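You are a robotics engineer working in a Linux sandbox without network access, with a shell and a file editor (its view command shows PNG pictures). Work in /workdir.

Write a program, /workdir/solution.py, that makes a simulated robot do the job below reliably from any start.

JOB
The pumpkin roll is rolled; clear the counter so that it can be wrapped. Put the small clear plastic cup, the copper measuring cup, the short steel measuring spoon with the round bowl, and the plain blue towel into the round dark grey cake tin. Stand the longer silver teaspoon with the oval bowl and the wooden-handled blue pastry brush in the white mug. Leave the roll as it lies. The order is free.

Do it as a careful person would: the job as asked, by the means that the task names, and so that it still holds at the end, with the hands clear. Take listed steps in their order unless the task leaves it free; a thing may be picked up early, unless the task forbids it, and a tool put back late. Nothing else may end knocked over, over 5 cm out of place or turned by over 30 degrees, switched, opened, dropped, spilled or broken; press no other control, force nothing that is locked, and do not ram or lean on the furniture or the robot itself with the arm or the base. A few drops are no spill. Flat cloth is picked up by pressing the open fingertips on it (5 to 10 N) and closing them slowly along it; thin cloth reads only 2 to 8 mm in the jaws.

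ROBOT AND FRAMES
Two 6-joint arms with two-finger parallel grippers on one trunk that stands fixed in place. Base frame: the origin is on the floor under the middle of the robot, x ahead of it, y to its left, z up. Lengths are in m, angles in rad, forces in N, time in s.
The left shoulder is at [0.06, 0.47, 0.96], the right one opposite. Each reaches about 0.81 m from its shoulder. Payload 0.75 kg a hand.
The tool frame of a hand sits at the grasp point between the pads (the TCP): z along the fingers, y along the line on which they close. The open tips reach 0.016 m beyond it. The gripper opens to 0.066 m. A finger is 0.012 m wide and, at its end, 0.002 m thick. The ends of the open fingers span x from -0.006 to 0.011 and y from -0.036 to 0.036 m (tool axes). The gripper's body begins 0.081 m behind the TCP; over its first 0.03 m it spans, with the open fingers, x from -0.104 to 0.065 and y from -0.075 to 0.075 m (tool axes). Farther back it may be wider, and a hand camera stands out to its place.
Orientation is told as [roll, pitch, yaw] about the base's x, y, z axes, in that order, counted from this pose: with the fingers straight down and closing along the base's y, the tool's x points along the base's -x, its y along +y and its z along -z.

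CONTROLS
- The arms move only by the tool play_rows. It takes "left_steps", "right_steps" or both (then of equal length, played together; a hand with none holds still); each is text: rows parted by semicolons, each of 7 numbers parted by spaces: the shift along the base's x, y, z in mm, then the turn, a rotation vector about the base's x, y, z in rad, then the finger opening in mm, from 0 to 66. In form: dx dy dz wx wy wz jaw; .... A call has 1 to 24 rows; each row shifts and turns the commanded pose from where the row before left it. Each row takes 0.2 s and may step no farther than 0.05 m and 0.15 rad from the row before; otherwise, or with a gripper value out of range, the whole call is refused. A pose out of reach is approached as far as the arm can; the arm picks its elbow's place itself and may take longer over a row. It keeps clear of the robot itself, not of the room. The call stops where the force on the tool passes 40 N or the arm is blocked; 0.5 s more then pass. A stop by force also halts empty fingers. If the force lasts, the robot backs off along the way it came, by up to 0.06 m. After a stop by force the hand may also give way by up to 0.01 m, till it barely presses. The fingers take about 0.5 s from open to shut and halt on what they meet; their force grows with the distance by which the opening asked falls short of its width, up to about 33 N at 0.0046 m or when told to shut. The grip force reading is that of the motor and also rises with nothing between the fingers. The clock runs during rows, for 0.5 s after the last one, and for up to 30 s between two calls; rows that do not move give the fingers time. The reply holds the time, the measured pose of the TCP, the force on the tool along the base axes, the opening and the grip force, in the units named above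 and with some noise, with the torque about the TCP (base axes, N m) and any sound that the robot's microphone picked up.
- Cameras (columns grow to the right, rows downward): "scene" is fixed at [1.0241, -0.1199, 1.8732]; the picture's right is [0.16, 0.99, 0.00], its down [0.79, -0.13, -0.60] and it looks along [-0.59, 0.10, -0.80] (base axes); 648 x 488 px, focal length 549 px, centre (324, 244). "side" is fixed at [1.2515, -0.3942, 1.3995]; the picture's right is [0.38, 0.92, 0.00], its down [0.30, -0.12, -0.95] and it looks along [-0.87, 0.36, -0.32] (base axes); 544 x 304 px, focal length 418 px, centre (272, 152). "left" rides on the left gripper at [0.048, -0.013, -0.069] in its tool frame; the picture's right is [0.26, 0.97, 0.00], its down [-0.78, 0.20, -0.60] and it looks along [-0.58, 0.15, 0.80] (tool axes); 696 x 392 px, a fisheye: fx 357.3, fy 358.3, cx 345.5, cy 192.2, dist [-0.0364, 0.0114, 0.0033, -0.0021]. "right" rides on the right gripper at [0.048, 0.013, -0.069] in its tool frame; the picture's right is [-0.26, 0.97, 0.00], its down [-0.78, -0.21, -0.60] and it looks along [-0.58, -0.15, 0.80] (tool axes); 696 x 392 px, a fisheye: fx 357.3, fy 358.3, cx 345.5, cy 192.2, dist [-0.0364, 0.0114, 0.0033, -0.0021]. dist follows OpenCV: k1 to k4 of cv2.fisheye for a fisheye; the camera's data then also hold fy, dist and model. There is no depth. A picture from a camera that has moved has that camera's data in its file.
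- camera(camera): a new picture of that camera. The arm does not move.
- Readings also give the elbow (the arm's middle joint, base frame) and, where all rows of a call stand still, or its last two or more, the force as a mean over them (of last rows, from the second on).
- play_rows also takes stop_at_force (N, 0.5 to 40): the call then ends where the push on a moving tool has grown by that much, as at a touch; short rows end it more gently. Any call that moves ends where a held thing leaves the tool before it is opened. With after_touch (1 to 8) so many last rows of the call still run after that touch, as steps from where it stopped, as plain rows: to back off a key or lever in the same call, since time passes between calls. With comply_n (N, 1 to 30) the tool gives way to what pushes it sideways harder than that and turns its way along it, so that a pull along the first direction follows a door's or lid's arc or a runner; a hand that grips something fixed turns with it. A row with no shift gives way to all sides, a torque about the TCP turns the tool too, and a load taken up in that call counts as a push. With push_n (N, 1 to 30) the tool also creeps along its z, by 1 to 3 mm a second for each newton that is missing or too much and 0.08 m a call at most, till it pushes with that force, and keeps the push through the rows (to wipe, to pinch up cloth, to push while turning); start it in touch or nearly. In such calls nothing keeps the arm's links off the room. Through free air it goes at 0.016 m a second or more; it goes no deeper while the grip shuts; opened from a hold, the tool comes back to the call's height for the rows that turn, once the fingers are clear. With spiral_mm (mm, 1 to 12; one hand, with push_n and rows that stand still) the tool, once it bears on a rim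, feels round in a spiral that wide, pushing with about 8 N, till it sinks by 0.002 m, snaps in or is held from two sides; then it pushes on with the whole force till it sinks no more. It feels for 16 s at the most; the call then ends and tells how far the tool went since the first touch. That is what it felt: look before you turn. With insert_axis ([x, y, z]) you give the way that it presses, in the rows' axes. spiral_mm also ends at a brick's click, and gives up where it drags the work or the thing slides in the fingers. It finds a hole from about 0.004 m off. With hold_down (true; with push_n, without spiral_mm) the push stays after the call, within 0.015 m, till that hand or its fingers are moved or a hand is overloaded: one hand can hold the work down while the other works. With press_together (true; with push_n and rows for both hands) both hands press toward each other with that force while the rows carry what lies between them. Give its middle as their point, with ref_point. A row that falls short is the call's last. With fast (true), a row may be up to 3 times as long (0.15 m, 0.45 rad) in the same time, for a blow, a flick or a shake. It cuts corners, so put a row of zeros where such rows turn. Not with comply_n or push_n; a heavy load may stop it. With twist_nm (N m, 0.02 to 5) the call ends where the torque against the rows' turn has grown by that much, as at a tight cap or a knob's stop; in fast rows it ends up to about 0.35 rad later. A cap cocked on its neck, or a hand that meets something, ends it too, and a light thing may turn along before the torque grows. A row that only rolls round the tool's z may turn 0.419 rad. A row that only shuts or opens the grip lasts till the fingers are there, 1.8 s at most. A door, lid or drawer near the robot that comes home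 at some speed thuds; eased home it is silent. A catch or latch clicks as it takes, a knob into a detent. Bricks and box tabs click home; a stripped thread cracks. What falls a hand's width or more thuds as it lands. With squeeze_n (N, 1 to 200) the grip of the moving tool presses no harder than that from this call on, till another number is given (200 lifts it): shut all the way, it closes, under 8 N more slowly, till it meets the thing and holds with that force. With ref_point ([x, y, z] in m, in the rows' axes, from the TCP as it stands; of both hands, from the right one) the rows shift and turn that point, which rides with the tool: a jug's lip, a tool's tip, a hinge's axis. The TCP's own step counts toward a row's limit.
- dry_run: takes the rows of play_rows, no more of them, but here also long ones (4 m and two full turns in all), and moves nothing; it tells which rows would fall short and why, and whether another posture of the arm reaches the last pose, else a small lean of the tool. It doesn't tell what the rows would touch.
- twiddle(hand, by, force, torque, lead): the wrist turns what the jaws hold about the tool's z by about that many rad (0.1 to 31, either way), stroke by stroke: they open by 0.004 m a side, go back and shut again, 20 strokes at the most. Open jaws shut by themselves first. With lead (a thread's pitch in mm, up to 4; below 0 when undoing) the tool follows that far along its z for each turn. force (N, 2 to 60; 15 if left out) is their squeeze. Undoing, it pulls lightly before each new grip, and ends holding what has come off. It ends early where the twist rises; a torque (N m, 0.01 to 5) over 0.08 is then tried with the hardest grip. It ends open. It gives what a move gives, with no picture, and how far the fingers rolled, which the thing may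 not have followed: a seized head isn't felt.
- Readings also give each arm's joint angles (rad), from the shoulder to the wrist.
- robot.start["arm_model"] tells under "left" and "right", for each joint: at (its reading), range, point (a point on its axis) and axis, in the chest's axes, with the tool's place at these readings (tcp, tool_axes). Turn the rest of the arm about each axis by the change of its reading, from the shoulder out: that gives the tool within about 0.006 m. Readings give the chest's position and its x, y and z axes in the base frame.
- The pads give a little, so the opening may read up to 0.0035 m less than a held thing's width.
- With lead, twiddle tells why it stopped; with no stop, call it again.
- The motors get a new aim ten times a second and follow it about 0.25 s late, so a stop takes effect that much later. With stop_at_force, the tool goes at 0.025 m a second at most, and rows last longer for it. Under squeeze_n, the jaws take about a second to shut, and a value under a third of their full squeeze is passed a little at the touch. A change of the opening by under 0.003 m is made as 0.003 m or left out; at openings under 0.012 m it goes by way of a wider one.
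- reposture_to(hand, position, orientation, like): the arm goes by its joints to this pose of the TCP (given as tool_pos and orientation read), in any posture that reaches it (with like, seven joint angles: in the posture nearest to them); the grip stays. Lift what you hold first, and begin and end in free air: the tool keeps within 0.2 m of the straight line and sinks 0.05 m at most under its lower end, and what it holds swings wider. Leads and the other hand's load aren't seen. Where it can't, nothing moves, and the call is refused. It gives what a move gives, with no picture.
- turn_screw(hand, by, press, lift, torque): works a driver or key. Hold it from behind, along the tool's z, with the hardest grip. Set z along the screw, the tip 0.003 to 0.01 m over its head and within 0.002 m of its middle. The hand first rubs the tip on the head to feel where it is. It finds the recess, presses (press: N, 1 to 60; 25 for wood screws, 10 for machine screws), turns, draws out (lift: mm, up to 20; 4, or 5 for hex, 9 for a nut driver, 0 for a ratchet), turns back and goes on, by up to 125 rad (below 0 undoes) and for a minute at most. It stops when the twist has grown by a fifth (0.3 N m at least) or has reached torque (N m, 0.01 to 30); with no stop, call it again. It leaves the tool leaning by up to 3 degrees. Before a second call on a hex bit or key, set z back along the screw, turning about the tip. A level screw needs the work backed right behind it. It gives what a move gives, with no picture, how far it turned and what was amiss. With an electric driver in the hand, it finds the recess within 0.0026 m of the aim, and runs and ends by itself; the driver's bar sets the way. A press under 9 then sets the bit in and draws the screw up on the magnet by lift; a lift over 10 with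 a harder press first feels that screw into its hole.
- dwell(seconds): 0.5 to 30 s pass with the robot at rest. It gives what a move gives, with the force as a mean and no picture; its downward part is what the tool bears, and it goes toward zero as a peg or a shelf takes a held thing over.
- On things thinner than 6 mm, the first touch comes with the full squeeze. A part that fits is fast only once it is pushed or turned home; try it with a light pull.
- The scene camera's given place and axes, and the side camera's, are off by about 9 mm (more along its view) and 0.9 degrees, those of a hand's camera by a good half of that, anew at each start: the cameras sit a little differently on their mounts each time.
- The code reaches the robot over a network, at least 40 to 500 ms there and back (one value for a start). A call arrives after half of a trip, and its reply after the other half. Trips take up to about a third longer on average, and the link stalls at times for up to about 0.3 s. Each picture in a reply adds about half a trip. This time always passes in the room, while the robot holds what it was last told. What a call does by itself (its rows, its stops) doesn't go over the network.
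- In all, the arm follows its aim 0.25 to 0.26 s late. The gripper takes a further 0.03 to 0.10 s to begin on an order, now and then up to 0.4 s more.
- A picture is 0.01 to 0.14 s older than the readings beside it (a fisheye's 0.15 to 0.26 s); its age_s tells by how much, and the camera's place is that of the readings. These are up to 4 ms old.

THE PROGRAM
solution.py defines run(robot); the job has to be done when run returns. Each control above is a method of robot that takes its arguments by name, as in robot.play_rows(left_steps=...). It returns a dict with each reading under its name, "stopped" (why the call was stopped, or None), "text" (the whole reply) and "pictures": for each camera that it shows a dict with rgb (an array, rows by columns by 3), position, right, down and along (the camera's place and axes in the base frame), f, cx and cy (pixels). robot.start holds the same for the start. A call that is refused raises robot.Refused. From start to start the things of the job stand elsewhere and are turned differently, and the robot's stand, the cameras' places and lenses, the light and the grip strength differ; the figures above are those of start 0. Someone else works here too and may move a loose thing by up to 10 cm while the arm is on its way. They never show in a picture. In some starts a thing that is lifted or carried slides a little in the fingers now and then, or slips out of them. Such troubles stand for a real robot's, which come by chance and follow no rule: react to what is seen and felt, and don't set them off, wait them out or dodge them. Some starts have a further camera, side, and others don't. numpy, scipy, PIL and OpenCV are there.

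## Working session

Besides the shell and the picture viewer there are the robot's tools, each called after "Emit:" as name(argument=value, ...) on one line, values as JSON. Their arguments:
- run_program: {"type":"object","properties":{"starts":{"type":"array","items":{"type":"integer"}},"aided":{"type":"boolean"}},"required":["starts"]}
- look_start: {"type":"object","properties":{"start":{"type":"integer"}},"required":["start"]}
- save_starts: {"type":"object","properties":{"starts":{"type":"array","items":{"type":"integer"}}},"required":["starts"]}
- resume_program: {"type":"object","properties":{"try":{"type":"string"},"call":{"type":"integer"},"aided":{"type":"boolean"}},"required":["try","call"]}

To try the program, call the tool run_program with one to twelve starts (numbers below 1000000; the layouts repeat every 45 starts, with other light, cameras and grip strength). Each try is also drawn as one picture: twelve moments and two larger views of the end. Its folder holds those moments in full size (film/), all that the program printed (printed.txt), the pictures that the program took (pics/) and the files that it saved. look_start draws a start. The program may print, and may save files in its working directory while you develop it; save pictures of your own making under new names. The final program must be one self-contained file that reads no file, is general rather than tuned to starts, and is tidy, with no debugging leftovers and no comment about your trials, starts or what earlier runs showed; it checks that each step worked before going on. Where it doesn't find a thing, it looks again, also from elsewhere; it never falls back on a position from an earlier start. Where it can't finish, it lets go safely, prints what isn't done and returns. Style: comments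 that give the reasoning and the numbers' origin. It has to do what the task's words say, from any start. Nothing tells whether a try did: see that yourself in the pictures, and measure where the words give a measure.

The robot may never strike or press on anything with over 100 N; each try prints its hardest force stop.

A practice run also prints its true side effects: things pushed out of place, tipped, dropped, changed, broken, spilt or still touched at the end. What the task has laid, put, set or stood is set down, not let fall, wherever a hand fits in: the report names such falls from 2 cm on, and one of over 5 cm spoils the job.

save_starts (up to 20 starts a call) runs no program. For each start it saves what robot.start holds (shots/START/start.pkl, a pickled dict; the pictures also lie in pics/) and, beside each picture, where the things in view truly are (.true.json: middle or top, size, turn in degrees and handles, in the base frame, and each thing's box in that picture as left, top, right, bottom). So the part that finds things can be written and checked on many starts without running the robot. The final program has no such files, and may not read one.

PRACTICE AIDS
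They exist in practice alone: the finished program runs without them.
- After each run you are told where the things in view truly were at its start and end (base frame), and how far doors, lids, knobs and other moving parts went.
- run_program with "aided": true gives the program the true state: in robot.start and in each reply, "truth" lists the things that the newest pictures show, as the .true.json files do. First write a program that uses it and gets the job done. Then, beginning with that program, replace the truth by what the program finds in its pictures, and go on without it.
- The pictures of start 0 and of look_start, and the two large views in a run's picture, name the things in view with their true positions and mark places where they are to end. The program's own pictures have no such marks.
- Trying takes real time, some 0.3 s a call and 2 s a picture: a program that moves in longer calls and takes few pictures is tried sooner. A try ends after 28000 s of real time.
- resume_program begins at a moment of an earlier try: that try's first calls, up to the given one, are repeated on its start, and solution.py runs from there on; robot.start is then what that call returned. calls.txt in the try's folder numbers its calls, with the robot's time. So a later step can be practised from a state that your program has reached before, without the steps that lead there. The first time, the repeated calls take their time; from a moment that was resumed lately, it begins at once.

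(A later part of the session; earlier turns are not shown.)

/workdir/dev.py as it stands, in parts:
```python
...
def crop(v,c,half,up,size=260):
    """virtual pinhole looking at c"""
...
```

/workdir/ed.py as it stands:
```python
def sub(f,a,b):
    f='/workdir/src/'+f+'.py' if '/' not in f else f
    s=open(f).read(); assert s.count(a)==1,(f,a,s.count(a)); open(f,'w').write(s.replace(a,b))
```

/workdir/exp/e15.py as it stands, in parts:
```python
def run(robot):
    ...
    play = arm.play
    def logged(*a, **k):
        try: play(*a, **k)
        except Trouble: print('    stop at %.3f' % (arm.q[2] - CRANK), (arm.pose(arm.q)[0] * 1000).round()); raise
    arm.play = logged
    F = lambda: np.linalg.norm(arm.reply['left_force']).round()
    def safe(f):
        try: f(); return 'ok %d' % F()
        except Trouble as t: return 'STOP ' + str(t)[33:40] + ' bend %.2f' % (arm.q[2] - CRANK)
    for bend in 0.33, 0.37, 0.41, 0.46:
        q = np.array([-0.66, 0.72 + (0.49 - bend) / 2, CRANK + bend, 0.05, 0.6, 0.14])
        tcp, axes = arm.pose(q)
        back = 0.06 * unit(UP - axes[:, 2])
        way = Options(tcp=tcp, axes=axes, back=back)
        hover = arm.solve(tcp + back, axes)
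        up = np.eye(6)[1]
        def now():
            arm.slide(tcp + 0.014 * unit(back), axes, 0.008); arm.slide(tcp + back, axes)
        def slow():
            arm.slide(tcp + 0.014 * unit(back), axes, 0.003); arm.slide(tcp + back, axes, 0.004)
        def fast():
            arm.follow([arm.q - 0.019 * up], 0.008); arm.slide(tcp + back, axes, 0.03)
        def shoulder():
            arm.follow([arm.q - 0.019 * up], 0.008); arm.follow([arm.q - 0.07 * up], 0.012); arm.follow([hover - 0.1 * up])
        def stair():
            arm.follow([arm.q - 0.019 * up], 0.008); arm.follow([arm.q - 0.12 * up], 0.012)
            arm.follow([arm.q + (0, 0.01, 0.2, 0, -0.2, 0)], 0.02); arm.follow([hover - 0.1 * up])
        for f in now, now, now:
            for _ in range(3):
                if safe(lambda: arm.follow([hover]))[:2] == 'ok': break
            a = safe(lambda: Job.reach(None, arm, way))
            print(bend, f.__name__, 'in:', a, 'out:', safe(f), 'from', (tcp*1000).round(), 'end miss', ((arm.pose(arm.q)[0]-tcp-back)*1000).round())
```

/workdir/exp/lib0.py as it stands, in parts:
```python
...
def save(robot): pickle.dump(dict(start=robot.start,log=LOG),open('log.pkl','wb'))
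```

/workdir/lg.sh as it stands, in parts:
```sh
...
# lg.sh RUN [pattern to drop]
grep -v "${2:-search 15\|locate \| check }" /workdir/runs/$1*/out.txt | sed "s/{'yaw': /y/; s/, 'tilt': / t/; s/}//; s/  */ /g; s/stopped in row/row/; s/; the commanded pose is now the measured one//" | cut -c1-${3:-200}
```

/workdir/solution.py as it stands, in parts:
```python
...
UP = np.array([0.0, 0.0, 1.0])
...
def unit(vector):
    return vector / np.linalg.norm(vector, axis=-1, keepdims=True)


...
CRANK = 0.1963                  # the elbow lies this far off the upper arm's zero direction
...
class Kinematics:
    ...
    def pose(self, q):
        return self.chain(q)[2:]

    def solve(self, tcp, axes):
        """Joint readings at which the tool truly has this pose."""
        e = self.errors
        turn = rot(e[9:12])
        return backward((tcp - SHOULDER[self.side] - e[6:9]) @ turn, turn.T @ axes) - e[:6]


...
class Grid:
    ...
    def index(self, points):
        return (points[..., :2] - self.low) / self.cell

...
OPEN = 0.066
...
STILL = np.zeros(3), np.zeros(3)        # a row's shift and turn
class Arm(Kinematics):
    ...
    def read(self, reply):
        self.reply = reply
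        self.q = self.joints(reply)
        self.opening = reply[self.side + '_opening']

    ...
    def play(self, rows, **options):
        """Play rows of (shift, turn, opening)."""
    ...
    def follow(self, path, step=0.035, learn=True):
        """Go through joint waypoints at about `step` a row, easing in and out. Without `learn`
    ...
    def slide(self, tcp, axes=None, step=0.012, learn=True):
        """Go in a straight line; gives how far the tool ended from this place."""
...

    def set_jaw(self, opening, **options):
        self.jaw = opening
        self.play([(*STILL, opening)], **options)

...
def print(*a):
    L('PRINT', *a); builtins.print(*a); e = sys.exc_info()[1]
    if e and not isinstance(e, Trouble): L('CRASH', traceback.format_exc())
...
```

```bash
cd /workdir && grep -v -E "search |  check |locate " runs/052_start40/out.txt | sed -e 's/stopped in row/row/; s/; the commanded pose is now the measured one//; s/the force on the tool passed its limit at 40 N (the readings are from after the stop)/40N/' | cut -c1-170 | sed -n 10,125p
```

```text
[ 77  162s]   reach miss [ 0.2  0.8 -1.9] turn [0.2 0.1 0. ] F [ 4.8 -2.7  5.9]
[ 77  162s]   let go at opening 47.0
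[ 84  170s] === stow copper cup
[ 91  181s] direct 12.2 ('left', 'tilt 54 roll 5 cost 5.7 open 66', 'x 0.000', 'drop', 'tilt 38 roll 4 cost 6.6 open 66') 1s
[ 94  190s] relay 12.8 ('left', 'tilt 55 roll 10 cost 6.2 open 66', 'copper cup [454.8 107.1 925. ] yaw 100 rest 0') 11s
[101  212s]   reach miss [-1.1 -0.6  4.2] turn [-0.  -0.1 -0. ] F [-20.5  14.4   2.3]
[102  214s]   shut opening 54.4 grip 4.8
[103  215s] STOPPED row 3 (left hand): 40N time: 215.2 left_tool_pos: [0.6521, 0.016, 0.9326] left_orientation: [0.241, -0.943, -0.958] left_force: [-25.1, 18.9, -2.4] le
[105  217s] STOPPED row 4 (left hand): 40N time: 217.2 left_tool_pos: [0.6502, 0.0174, 0.9321] left_orientation: [0.237, -0.93, -0.955] left_force: [-17.0, 13.0, -1.6] le
[107  219s] STOPPED row 3 (left hand): 40N time: 219.2 left_tool_pos: [0.6485, 0.0186, 0.9303] left_orientation: [0.236, -0.923, -0.953] left_force: [-15.6, 11.2, -2.2] l
[109  221s] STOPPED row 4 (left hand): 40N time: 221.2 left_tool_pos: [0.6483, 0.0188, 0.9313] left_orientation: [0.232, -0.925, -0.951] left_force: [-1.4, -0.1, -1.1] le
[111  223s] STOPPED row 4 (left hand): 40N time: 223.4 left_tool_pos: [0.6483, 0.0184, 0.9315] left_orientation: [0.23, -0.928, -0.949] left_force: [-0.8, -0.6, -0.2] lef
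[114  226s] STOPPED row 3 (left hand): 40N time: 226.2 left_tool_pos: [0.6441, 0.0205, 0.943] left_orientation: [0.231, -0.928, -0.95] left_force: [-28.1, 20.9, -1.2] lef
[116  228s] STOPPED row 3 (left hand): 40N time: 228.1 left_tool_pos: [0.6417, 0.0228, 0.947] left_orientation: [0.232, -0.926, -0.951] left_force: [-26.1, 19.6, -3.0] le
[118  230s] STOPPED row 3 (left hand): 40N time: 230.0 left_tool_pos: [0.6387, 0.0247, 0.9563] left_orientation: [0.237, -0.928, -0.955] left_force: [-27.8, 21.1, -3.1] l
[120  232s] PRINT the left arm stopped: row 4 (left hand): 40N
[120  232s] === stow copper cup
[128  244s] direct 11.4 ('left', 'tilt 54 roll 9 cost 4.9 open 66', 'x 0.000', 'drop', 'tilt 30 roll 5 cost 6.5 open 66') 1s
[131  254s] relay 11.3 ('left', 'tilt 54 roll 6 cost 4.6 open 66', 'copper cup [458.8 107.5 925. ] yaw 116 rest 0') 16s
[138  281s]   reach miss [-1.1 -2.   3.2] turn [ 0.  -0.   0.1] F [-29.6  22.1   0.7]
[139  283s]   shut opening 53.1 grip 4.9
[143  289s] PRINT the copper cup slides in the fingers
[143  289s] === stow copper cup
[150  300s] direct 11.1 ('left', 'tilt 49 roll 4 cost 5.3 open 66', 'x 0.000', 'drop', 'tilt 31 roll 3 cost 5.9 open 66') 1s
[152  308s] relay 10.9 ('left', 'tilt 50 roll 4 cost 4.9 open 66', 'copper cup [453.3  95.9 925. ] yaw 115 rest 0') 16s
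[159  335s]   reach miss [1.4 0.9 4.8] turn [ 0.  -0.7  0.1] F [-32.   23.   -0.8]
[160  336s]   shut opening 53.8 grip 5.0
[161  338s] STOPPED row 4 (left hand): 40N time: 337.6 left_tool_pos: [0.6387, 0.0221, 0.9297] left_orientation: [0.19, -0.843, -1.023] left_force: [-13.1, 9.2, -0.4] lef
[163  340s] STOPPED row 3 (left hand): 40N time: 339.5 left_tool_pos: [0.6358, 0.0242, 0.9295] left_orientation: [0.187, -0.832, -1.021] left_force: [-9.9, 6.0, -1.1] lef
[166  343s] STOPPED row 2 (left hand): 40N time: 342.6 left_tool_pos: [0.6351, 0.0252, 0.9319] left_orientation: [0.188, -0.833, -1.026] left_force: [7.4, -5.5, 1.4] left
[169  346s] PRINT the left arm stopped: row 2 (left hand): 40N
[169  346s] === stow copper cup
[177  358s] direct 12.1 ('left', 'tilt 47 roll 1 cost 4.6 open 66', 'x 0.000', 'drop', 'tilt 12 roll 0 cost 7.5 open 66') 1s
[180  368s] relay 10.6 ('left', 'tilt 47 roll 3 cost 4.6 open 66', 'copper cup [446.4 111.2 925. ] yaw 110 rest 0') 15s
[187  394s]   reach miss [1.2 2.4 4.5] turn [ 0.3 -0.2  0.2] F [-23.3  18.3   1.8]
[188  396s]   shut opening 54.1 grip 4.8
[189  397s] STOPPED row 4 (left hand): 40N time: 397.0 left_tool_pos: [0.6303, 0.0294, 0.93] left_orientation: [0.112, -0.817, -0.887] left_force: [-0.2, 0.5, 1.2] left_f
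[193  402s]   lifted opening 53.8
[193  402s]   drop tilt 25 roll 1 cost 6.8 open 66 [542.8 288.2 946.2] lean 77 end 1
[199  415s]   reach miss [-0.6 -1.3 -3.2] turn [-0.4  0.5 -0.2] F [ 4.7 -3.9  6.8]
[199  415s]   let go at opening 53.8
[206  422s] === stow measuring spoon
[213  431s] direct 7.8 ('left', 'tilt 28 roll 0 cost 2.7 open 55', 'x 0.000', 'drop', 'tilt 7 roll 0 cost 5.1 open 48') 2s
[221  449s]   reach miss [-1.4  0.9 -1.1] turn [ 0.3  0.7 -0.1] F [-15.8  12.9  -0.4]
[222  450s]   shut opening 34.9 grip 22.2
[225  455s]   lifted opening 34.9
[225  455s]   drop tilt 10 roll 0 cost 4.9 open 48 [543.5 219.  938.6] lean 74 end 1
[231  465s]   reach miss [ 0.1 -0.6 -3.3] turn [-0.   0.2 -0.1] F [ 5.8 -4.   6.8]
[231  465s]   let go at opening 34.6
[238  473s] === stow teaspoon
[245  483s] direct inf None 1s
[247  492s] relay 5.6 ('left', 'tilt 35 roll 0 cost 0.9 open 27', 'teaspoon [453.7 126.8 914.5] yaw -96 rest 0') 10s
[254  513s]   reach miss [ 0.6 -0.4  1.3] turn [-0.2  0.2 -0.3] F [ 2.2 -6.4  7.4]
[255  514s]   shut opening 7.0 grip 22.0
[258  519s] STOPPED row 7 (left hand): the held thing left the tool time: 518.9 left_tool_pos: [0.481, 0.0257, 0.9887] left_orientation: [0.017, -0.658, -0.005] left_forc
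[258  519s] PRINT the left arm stopped: row 7 (left hand): the held thing left the tool
[258  519s]   let go at opening 0.0
[259  520s] === stow teaspoon
[270  540s] direct inf None 1s
[273  550s] relay 6.3 ('left', 'tilt 39 roll 0 cost 1.2 open 27', 'teaspoon [465.3 117.  914.5] yaw -106 rest 0') 12s
[280  572s]   reach miss [-0.  -0.2  0.1] turn [ 0.3 -0.2 -0.1] F [  5.  -10.8  10.7]
[281  573s]   shut opening 0.0 grip 15.2
[283  576s] PRINT the fingers missed the teaspoon
[283  576s]   let go at opening 26.9
[284  577s] === stow teaspoon
[291  588s] direct inf None 0s
[293  595s] relay 14.0 ('left', 'tilt 42 roll -10 cost 8.5 open 27', 'teaspoon [453.3 127.9 914.5] yaw -92 rest 0') 13s
[300  619s]   reach miss [-0.8 -0.4  2.1] turn [-0.1 -0.1 -0.1] F [-20.6  24.3   0.6]
[301  620s]   shut opening 1.6 grip 21.8
[303  623s] PRINT the fingers missed the teaspoon
[303  623s]   let go at opening 26.6
[304  624s] === stow teaspoon
[311  634s] direct inf None 0s
[313  642s] relay 6.9 ('left', 'tilt 41 roll 0 cost 1.6 open 27', 'teaspoon [466.6 125.1 914.5] yaw -106 rest 0') 11s
[320  664s]   reach miss [ 3.  -0.9  6.6] turn [-0.9 -0.8  0. ] F [-4.9  4.2  3.7]
[321  664s]   shut opening 7.0 grip 22.0
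[324  669s]   lifted opening 7.0
[324  669s] PRINT no place to lay the teaspoon down
[325  670s] PRINT no place to lay the teaspoon down
[326  672s]   put back teaspoon F [-19.4  23.6  -7.5]
[331  677s]   reach miss [-0.3 -1.  -0.8] turn [-0.2  0.   0.1] F [-21.9  26.4  -1.7]
[331  677s]   let go at opening 7.0
[333  680s] PRINT no place to lay the teaspoon down
[333  680s]   let go at opening 26.9
[334  681s] === stow teaspoon
[341  692s] direct inf None 0s
[343  699s] relay 6.5 ('left', 'tilt 39 roll 0 cost 1.7 open 27', 'teaspoon [461.4 127.1 914.5] yaw -99 rest 0') 12s
[350  722s]   reach miss [-1.2  0.5  5.9] turn [-0.5 -0.4 -0. ] F [-10.8   8.1   5.3]
[351  723s]   shut opening 6.7 grip 21.8
[354  727s]   lifted opening 6.7
[359  737s]   reach miss [ 0.2 -0.5  0.5] turn [-0.1 -0.  -0.1] F [-2.1  0.   4.2]
[359  737s]   let go at opening 6.7
[361  740s] === stow teaspoon
[368  751s] direct 3.5 ('right', 'tilt 34 roll 0 cost 0.8 open 27', 'x 0.100', 'drop', 'tilt 63 roll 1 cost 2.7 open 31') 2s
[377  774s]   reach miss [0.7 1.3 6.7] turn [ 0.7 -0.4  0.2] F [-1.6 -4.9 10.8]
[378  775s]   shut opening 7.7 grip 22.1
[381  779s]   lifted opening 7.7
[381  779s]   drop tilt 63 roll 0 cost 2.6 open 31 [ 628.6 -172.  1044.6] lean 7 end 1
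[387  794s]   drop tilt 63 roll 0 cost 2.6 open 31 [ 628.6 -172.  1044.6] lean 7 end 1
[391  798s]   in hand teaspoon [ 653.7 -170.5 1043. ] sc 0.08 seen 0.83 shift [ 0.  0. -0.] turn [ 0.  0. -0.] TRUE@391 [ 646. -171. 1089.] {'yaw': -11.0, 'tilt': 100} 0s
[395  805s]   reach miss [-0.5  1.1 -0.3] turn [ 0.3  0.2 -0.1] F [1.7 2.  6. ]
[395  805s]   let go at opening 7.7
[401  810s]   standing teaspoon [ 652.3 -171.9  939.5] sc 0.28 seen 0.64 [ 643.2 -171.5  981.1] TRUE@401 [ 639. -167.  985.] {'yaw': -12.0, 'tilt': 104} 1s
[401  810s] === stow pastry brush
[410  829s] direct inf None 2s
[412  836s] relay 7.0 ('left', 'tilt 46 roll 0 cost 2.0 open 44', 'pastry brush [508.6  60.2 915.5] yaw -85 rest 0') 19s
[419  865s]   reach miss [0.2 0.5 1.2] turn [ 0.1 -0.  -0.2] F [-9.2 17.5  1.1]
[420  866s]   shut opening 23.0 grip 22.0
[423  871s]   lifted opening 23.0
[428  882s]   reach miss [0.7 0.7 0.5] turn [0.1 0.2 0.4] F [-19.8  15.1   0.8]
[428  882s]   let go at opening 22.4
[430  885s] === stow pastry brush
[437  895s] direct 4.1 ('right', 'tilt 35 roll 0 cost 1.2 open 38', 'x 0.130', 'drop', 'tilt 61 roll -6 cost 2.8 open 41') 3s
[446  917s]   reach miss [-1.   0.5  2.3] turn [0.1 0.2 0. ] F [ 8.2  2.5 10.3]
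[447  918s]   shut opening 16.0 grip 21.8
[450  922s]   lifted opening 16.0
```

```bash
cd /workdir && python - <<'E'
from ed import sub
sub('e_arm', """    def set_jaw(self, opening, **options):""", """    def leave(self, way):
        \"\"\"Go back to the hover. Were the shoulder to rise while a nearly straight elbow bends, their
        friction would add up: so it rises first, and then sinks a little as the elbow bends.\"\"\"
        bend = min(self.solve(way.tcp + way.back, way.axes)[2], CRANK + 0.56) - self.q[2]
        if bend > 0.04:
            top = self.q - (0, 0.02 + 0.6 * bend, 0, 0, 0, 0)
            self.follow([top, top + bend * np.array([0, 0.15, 1, 0, -0.55, 0])], 0.015)
        self.slide(way.tcp + way.back, way.axes)

    def set_jaw(self, opening, **options):""")
s=open('/workdir/exp/e15.py').read()
s=s.replace("arm.slide(tcp + 0.014 * unit(back), axes, 0.008); arm.slide(tcp + back, axes)","arm.slide(tcp + 0.014 * UP, axes, 0.008); arm.play([(*STILL, OPEN)] * 4); arm.leave(way)")
s=s.replace("    def logged(*a, **k):\n        try: play(*a, **k)\n","    def logged(*a, **k):\n        try: play(*a, **k); print('      %.3f' % (arm.q[2] - CRANK), (arm.pose(arm.q)[0] * 1000).round(), F())\n")
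s=s.replace("0.33, 0.37, 0.41, 0.46","0.35, 0.40, 0.44, 0.48").replace("now, now, now","now, now")
open('/workdir/exp/e15.py','w').write(s)
E
cat src/[a-z]_*.py exp/e15.py > solution.py && python -m py_compile solution.py; for r in 030_start6 034_start6 039_start118 039_start121; do grep -B3 "STOPPED.*40 N" runs/$r/out.txt | grep -v -E "search|check|PRINT" | cut -c1-100 | sed 's/stopped in//' | head -8; done
```

```text
[206  405s]   reach miss [ 1.5 -0.9  4.2] turn [-0.1 -0.7 -0.2] F [-22.9  18.3   1.1]
[207  406s]   shut opening 53.6 grip 6.7
[208  408s] STOPPED  row 5 (left hand): the force on the tool passed its limit at 40 N (th
--
[237  458s]   reach miss [-0.2  1.5  2.2] turn [-0.2 -0.1 -0.2] F [-27.5  23.   -1.8]
[237  458s]   let go at opening 53.6
[239  461s] STOPPED  row 3 (left hand): the force on the tool passed its limit at 40 N (th
[239  461s] FAIL -0.002 the left arm stopped:  row 3 (left hand): the force on the tool pa
[ 98  198s]   reach miss [0.6 0.2 4.3] turn [-0.1 -0.3  0.1] F [-27.4  23.7   0.2]
[ 99  199s]   shut opening 53.6 grip 6.1
[100  201s] STOPPED  row 5 (left hand): the force on the tool passed its limit at 40 N (th
[287  560s]   reach miss [-0.3 -0.3  4.9] turn [-0.2 -0.1 -0.1] F [-31.   16.8   1.4]
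[288  561s]   shut opening 54.2 grip 5.7
[289  563s] STOPPED  row 5 (left hand): the force on the tool passed its limit at 40 N (th
[292  567s] STOPPED  row 4 (left hand): the force on the tool passed its limit at 40 N (th
[292  567s] === stow copper cup
[292  567s] locate copper cup
[294  569s] STOPPED  row 3 (left hand): the force on the tool passed its limit at 40 N (th
--
[162  314s]   shut opening 6.7 grip 32.7
[165  319s]   lifted opening 6.7
[165  319s]   drop tilt 92 roll 2 cost 5.1 open 31 [ 491.1 -124.5 1026.8] lean 5 end 1
[166  321s] STOPPED  row 3 (left hand): the force on the tool passed its limit at 40 N (th
```

Emit:
run_program(starts=[40], aided=true)

```text
start 40: the program ran to its end; ended at 116 s after 80 calls; force stops 17, the hardest at 40 N; side effects: none; picture: runs/053_start40/film.png
truly, at the start (base frame, m): small clear cup middle [0.645, 0.067, 0.936], turned 132.0 degrees; cake tin middle [0.555, 0.25, 0.947], turned 90.0 degrees; copper measuring cup middle [0.668, 0.029, 0.925], turned 78.0 degrees; steel measuring spoon middle [0.55, 0.084, 0.917], turned 90.0 degrees; plain tea towel middle [0.569, 0.46, 0.912], its own corners [[0.671, 0.379, 0.91], [0.672, 0.385, 0.912], [0.664, 0.383, 0.914], [0.662, 0.381, 0.916]], 26% lying open; teaspoon middle [0.45, 0.03, 0.917], turned -180.0 degrees; mug middle [0.667, -0.152, 0.957], turned 94.0 degrees; pastry brush middle [0.48, -0.04, 0.916], turned 180.0 degrees; dial middle [0.61, -0.36, 0.958], turned to 0.0 degrees (shut 0.0, open 355.0); kitchen timer middle [0.61, -0.36, 0.927], turned 100.0 degrees
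truly, at the end (base frame, m): small clear cup middle [0.645, 0.067, 0.936], turned 132.0 degrees; cake tin middle [0.555, 0.25, 0.947], turned 90.0 degrees; copper measuring cup middle [0.668, 0.029, 0.925], turned 78.0 degrees; steel measuring spoon middle [0.55, 0.084, 0.917], turned 90.0 degrees; plain tea towel middle [0.569, 0.46, 0.912], its own corners [[0.671, 0.379, 0.91], [0.672, 0.385, 0.912], [0.664, 0.383, 0.914], [0.662, 0.381, 0.916]], 26% lying open; teaspoon middle [0.45, 0.03, 0.917], turned -180.0 degrees; mug middle [0.667, -0.152, 0.957], turned 94.0 degrees; pastry brush middle [0.48, -0.04, 0.916], turned 180.0 degrees; left sink cover middle [0.67, 0.257, 0.903], turned 90.0 degrees; dial middle [0.61, -0.36, 0.958], turned to 0.0 degrees (shut 0.0, open 355.0); kitchen timer middle [0.61, -0.36, 0.927], turned 100.0 degrees; pill vial cap middle [0.8, -0.3, 0.984], turned 90.0 degrees; water bottle cap middle [0.9, -0.3, 1.105], turned 90.0 degrees; stand mixer speed dial middle [0.675, -0.717, 1.198], turned to 0.0 degrees (shut 0.0, open 120.0)
truly, parts that move: dial turns from 0 (shut) to 355 (open) degrees: 0 at the start, 0 to 0 on the way, 0 at the end; stand mixer speed dial turns from 0 (shut) to 120 (open) degrees: 0 at the start, 0 to 0 on the way, 0 at the end
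37.0
      0.251 [ 642.   25. 1125.] 5.0
      0.251 [ 642.   25. 1125.] 10.0
      0.486 [ 630.   30. 1132.] 10.0
      0.476 [ 615.   43. 1174.] 10.0
0.35 now in: ok 37 out: ok 10 from [ 643.   25. 1127.] end miss [-1. -2. -3.]
    stop at 0.504 [ 612.   45. 1174.]
    stop at 0.511 [ 612.   46. 1174.]
      0.513 [ 612.   47. 1173.] 22.0
      0.457 [ 633.   33. 1131.] 35.0
      0.410 [ 640.   28. 1121.] 38.0
      0.284 [ 639.   26. 1136.] 37.0
      0.282 [ 640.   26. 1135.] 35.0
    stop at 0.287 [ 635.   29. 1159.]
0.4 now in: ok 38 out: STOP row 3 ( bend 0.29 from [ 639.   28. 1122.] end miss [ 22. -18. -13.]
    stop at 0.354 [ 628.   34. 1161.]
    stop at 0.411 [ 622.   38. 1169.]
    stop at 0.469 [ 616.   44. 1172.]
    stop at 0.504 [ 611.   47. 1175.]
      0.523 [ 612.   47. 1168.] 27.0
      0.438 [ 632.   33. 1132.] 34.0
      0.408 [ 640.   29. 1119.] 36.0
      0.291 [ 639.   26. 1134.] 38.0
      0.289 [ 639.   26. 1135.] 35.0
    stop at 0.294 [ 635.   28. 1155.]
0.4 now in: ok 36 out: STOP row 3 ( bend 0.29 from [ 639.   28. 1122.] end miss [ 23. -19. -17.]
    stop at 0.368 [ 628.   34. 1159.]
    stop at 0.438 [ 623.   39. 1160.]
      0.530 [ 610.   50. 1171.] 39.0
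      0.474 [ 631.   36. 1130.] 34.0
      0.439 [ 636.   29. 1117.] 23.0
      0.342 [ 635.   29. 1130.] 20.0
      0.340 [ 636.   29. 1130.] 18.0
    stop at 0.345 [ 617.   42. 1209.]
0.44 now in: ok 23 out: STOP row 8 ( bend 0.34 from [ 636.   30. 1117.] end miss [ 8. -8. 42.]
    stop at 0.418 [ 614.   44. 1200.]
      0.544 [ 609.   49. 1167.] 40.0
      0.485 [ 628.   35. 1130.] 35.0
      0.434 [ 637.   31. 1118.] 15.0
      0.333 [ 636.   30. 1132.] 38.0
      0.331 [ 636.   29. 1132.] 34.0
    stop at 0.338 [ 612.   46. 1228.]
0.44 now in: ok 15 out: STOP row 9 ( bend 0.34 from [ 636.   30. 1117.] end miss [ 2. -3. 61.]
      0.544 [ 607.   50. 1165.] 38.0
      0.516 [ 626.   38. 1125.] 31.0
      0.472 [ 634.   32. 1114.] 38.0
      0.404 [ 634.   32. 1126.] 38.0
      0.396 [ 634.   32. 1127.] 34.0
      0.575 [ 625.   40. 1127.] 12.0
      0.561 [ 605.   51. 1171.] 8.0
0.48 now in: ok 38 out: ok 8 from [ 633.   33. 1112.] end miss [-2. -0.  8.]
      0.570 [ 606.   51. 1158.] 9.0
      0.507 [ 625.   37. 1125.] 32.0
      0.479 [ 632.   32. 1112.] 33.0
      0.397 [ 632.   32. 1124.] 36.0
      0.396 [ 632.   32. 1124.] 33.0
    stop at 0.389 [ 623.   42. 1176.]
0.48 now in: ok 33 out: STOP row 5 ( bend 0.39 from [ 633.   33. 1112.] end miss [16. -9. 14.]
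```

```bash
cd /workdir && grep -v "^      " runs/053_start40/printed.txt; sed -n 20,40p runs/053_start40/printed.txt
```

```text
    stop at 0.308 [ 638.   28. 1137.]
0.35 now in: ok 38 out: ok 11 from [ 643.   25. 1127.] end miss [ 1. -3. -6.]
    stop at 0.471 [ 616.   43. 1174.]
    stop at 0.483 [ 615.   44. 1174.]
0.35 now in: ok 37 out: ok 10 from [ 643.   25. 1127.] end miss [-1. -2. -3.]
    stop at 0.504 [ 612.   45. 1174.]
    stop at 0.511 [ 612.   46. 1174.]
    stop at 0.287 [ 635.   29. 1159.]
0.4 now in: ok 38 out: STOP row 3 ( bend 0.29 from [ 639.   28. 1122.] end miss [ 22. -18. -13.]
    stop at 0.354 [ 628.   34. 1161.]
    stop at 0.411 [ 622.   38. 1169.]
    stop at 0.469 [ 616.   44. 1172.]
    stop at 0.504 [ 611.   47. 1175.]
    stop at 0.294 [ 635.   28. 1155.]
0.4 now in: ok 36 out: STOP row 3 ( bend 0.29 from [ 639.   28. 1122.] end miss [ 23. -19. -17.]
    stop at 0.368 [ 628.   34. 1159.]
    stop at 0.438 [ 623.   39. 1160.]
    stop at 0.345 [ 617.   42. 1209.]
0.44 now in: ok 23 out: STOP row 8 ( bend 0.34 from [ 636.   30. 1117.] end miss [ 8. -8. 42.]
    stop at 0.418 [ 614.   44. 1200.]
    stop at 0.338 [ 612.   46. 1228.]
0.44 now in: ok 15 out: STOP row 9 ( bend 0.34 from [ 636.   30. 1117.] end miss [ 2. -3. 61.]
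0.48 now in: ok 38 out: ok 8 from [ 633.   33. 1112.] end miss [-2. -0.  8.]
    stop at 0.389 [ 623.   42. 1176.]
0.48 now in: ok 33 out: STOP row 5 ( bend 0.39 from [ 633.   33. 1112.] end miss [16. -9. 14.]
    stop at 0.504 [ 612.   45. 1174.]
    stop at 0.511 [ 612.   46. 1174.]
      0.513 [ 612.   47. 1173.] 22.0
      0.457 [ 633.   33. 1131.] 35.0
      0.410 [ 640.   28. 1121.] 38.0
      0.284 [ 639.   26. 1136.] 37.0
      0.282 [ 640.   26. 1135.] 35.0
    stop at 0.287 [ 635.   29. 1159.]
0.4 now in: ok 38 out: STOP row 3 ( bend 0.29 from [ 639.   28. 1122.] end miss [ 22. -18. -13.]
    stop at 0.354 [ 628.   34. 1161.]
    stop at 0.411 [ 622.   38. 1169.]
    stop at 0.469 [ 616.   44. 1172.]
    stop at 0.504 [ 611.   47. 1175.]
      0.523 [ 612.   47. 1168.] 27.0
      0.438 [ 632.   33. 1132.] 34.0
      0.408 [ 640.   29. 1119.] 36.0
      0.291 [ 639.   26. 1134.] 38.0
      0.289 [ 639.   26. 1135.] 35.0
    stop at 0.294 [ 635.   28. 1155.]
0.4 now in: ok 36 out: STOP row 3 ( bend 0.29 from [ 639.   28. 1122.] end miss [ 23. -19. -17.]
    stop at 0.368 [ 628.   34. 1159.]
```

```bash
cd /workdir && python - <<'E'
import re
p='/workdir/src/e_arm.py'; s=open(p).read()
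a=s.index('    def leave(self, way):'); b=s.index('    def set_jaw(')
open(p,'w').write(s[:a]+s[b:])
E
diff -r src src_v11; ./build.sh final && python lint.py | grep -v "unused local"; cp solution.py final_v3.py; cat > t_ok.py <<'E'
# end-state measures from a pasted report are read by hand; this shows the end pictures side by side
import sys,glob
from PIL import Image, ImageDraw
fs=sorted(glob.glob('runs/%s_start*/film.png'%sys.argv[1]))
ims=[]
for f in fs:
    im=Image.open(f).crop((54,600,586,1000)); ImageDraw.Draw(im).text((4,4),f.split('/')[1],fill='white'); ims.append(im)
W=3; out=Image.new('RGB',(532*W,400*(-(-len(ims)//W))))
for i,im in enumerate(ims): out.paste(im,(532*(i%W),400*(i//W)))
out.save('/tmp/m.png')
E
python t_ok.py 048
```

```text
diff -r src/e_arm.py src_v11/e_arm.py
86,94c86
<         try:
<             self.play(rows)
<         except Trouble:
<             # While a nearly straight elbow bends, friction alone may read as 40 N, even in free air.
<             # The move then goes on for as long as the elbow does make headway.
<             if not ('force' in self.reply['stopped'] and path[0, 2] + 0.008 < self.q[2] < CRANK + 0.6):
<                 raise
<             passed = np.linalg.norm(path[:-1] - self.q, axis=1).argmin()
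<             return self.follow(path[passed + 1:], step, learn)
---
>         self.play(rows)
diff -r src/i_plan.py src_v11/i_plan.py
41c41
<     force on the tool, which reaches the robot's 40 N stop at a bend of 0.35 to 0.5 rad."""
---
>     force on the tool, which reaches the robot's 40 N stop at a bend of about 0.35 rad."""
2323 solution.py
longest line 118
```

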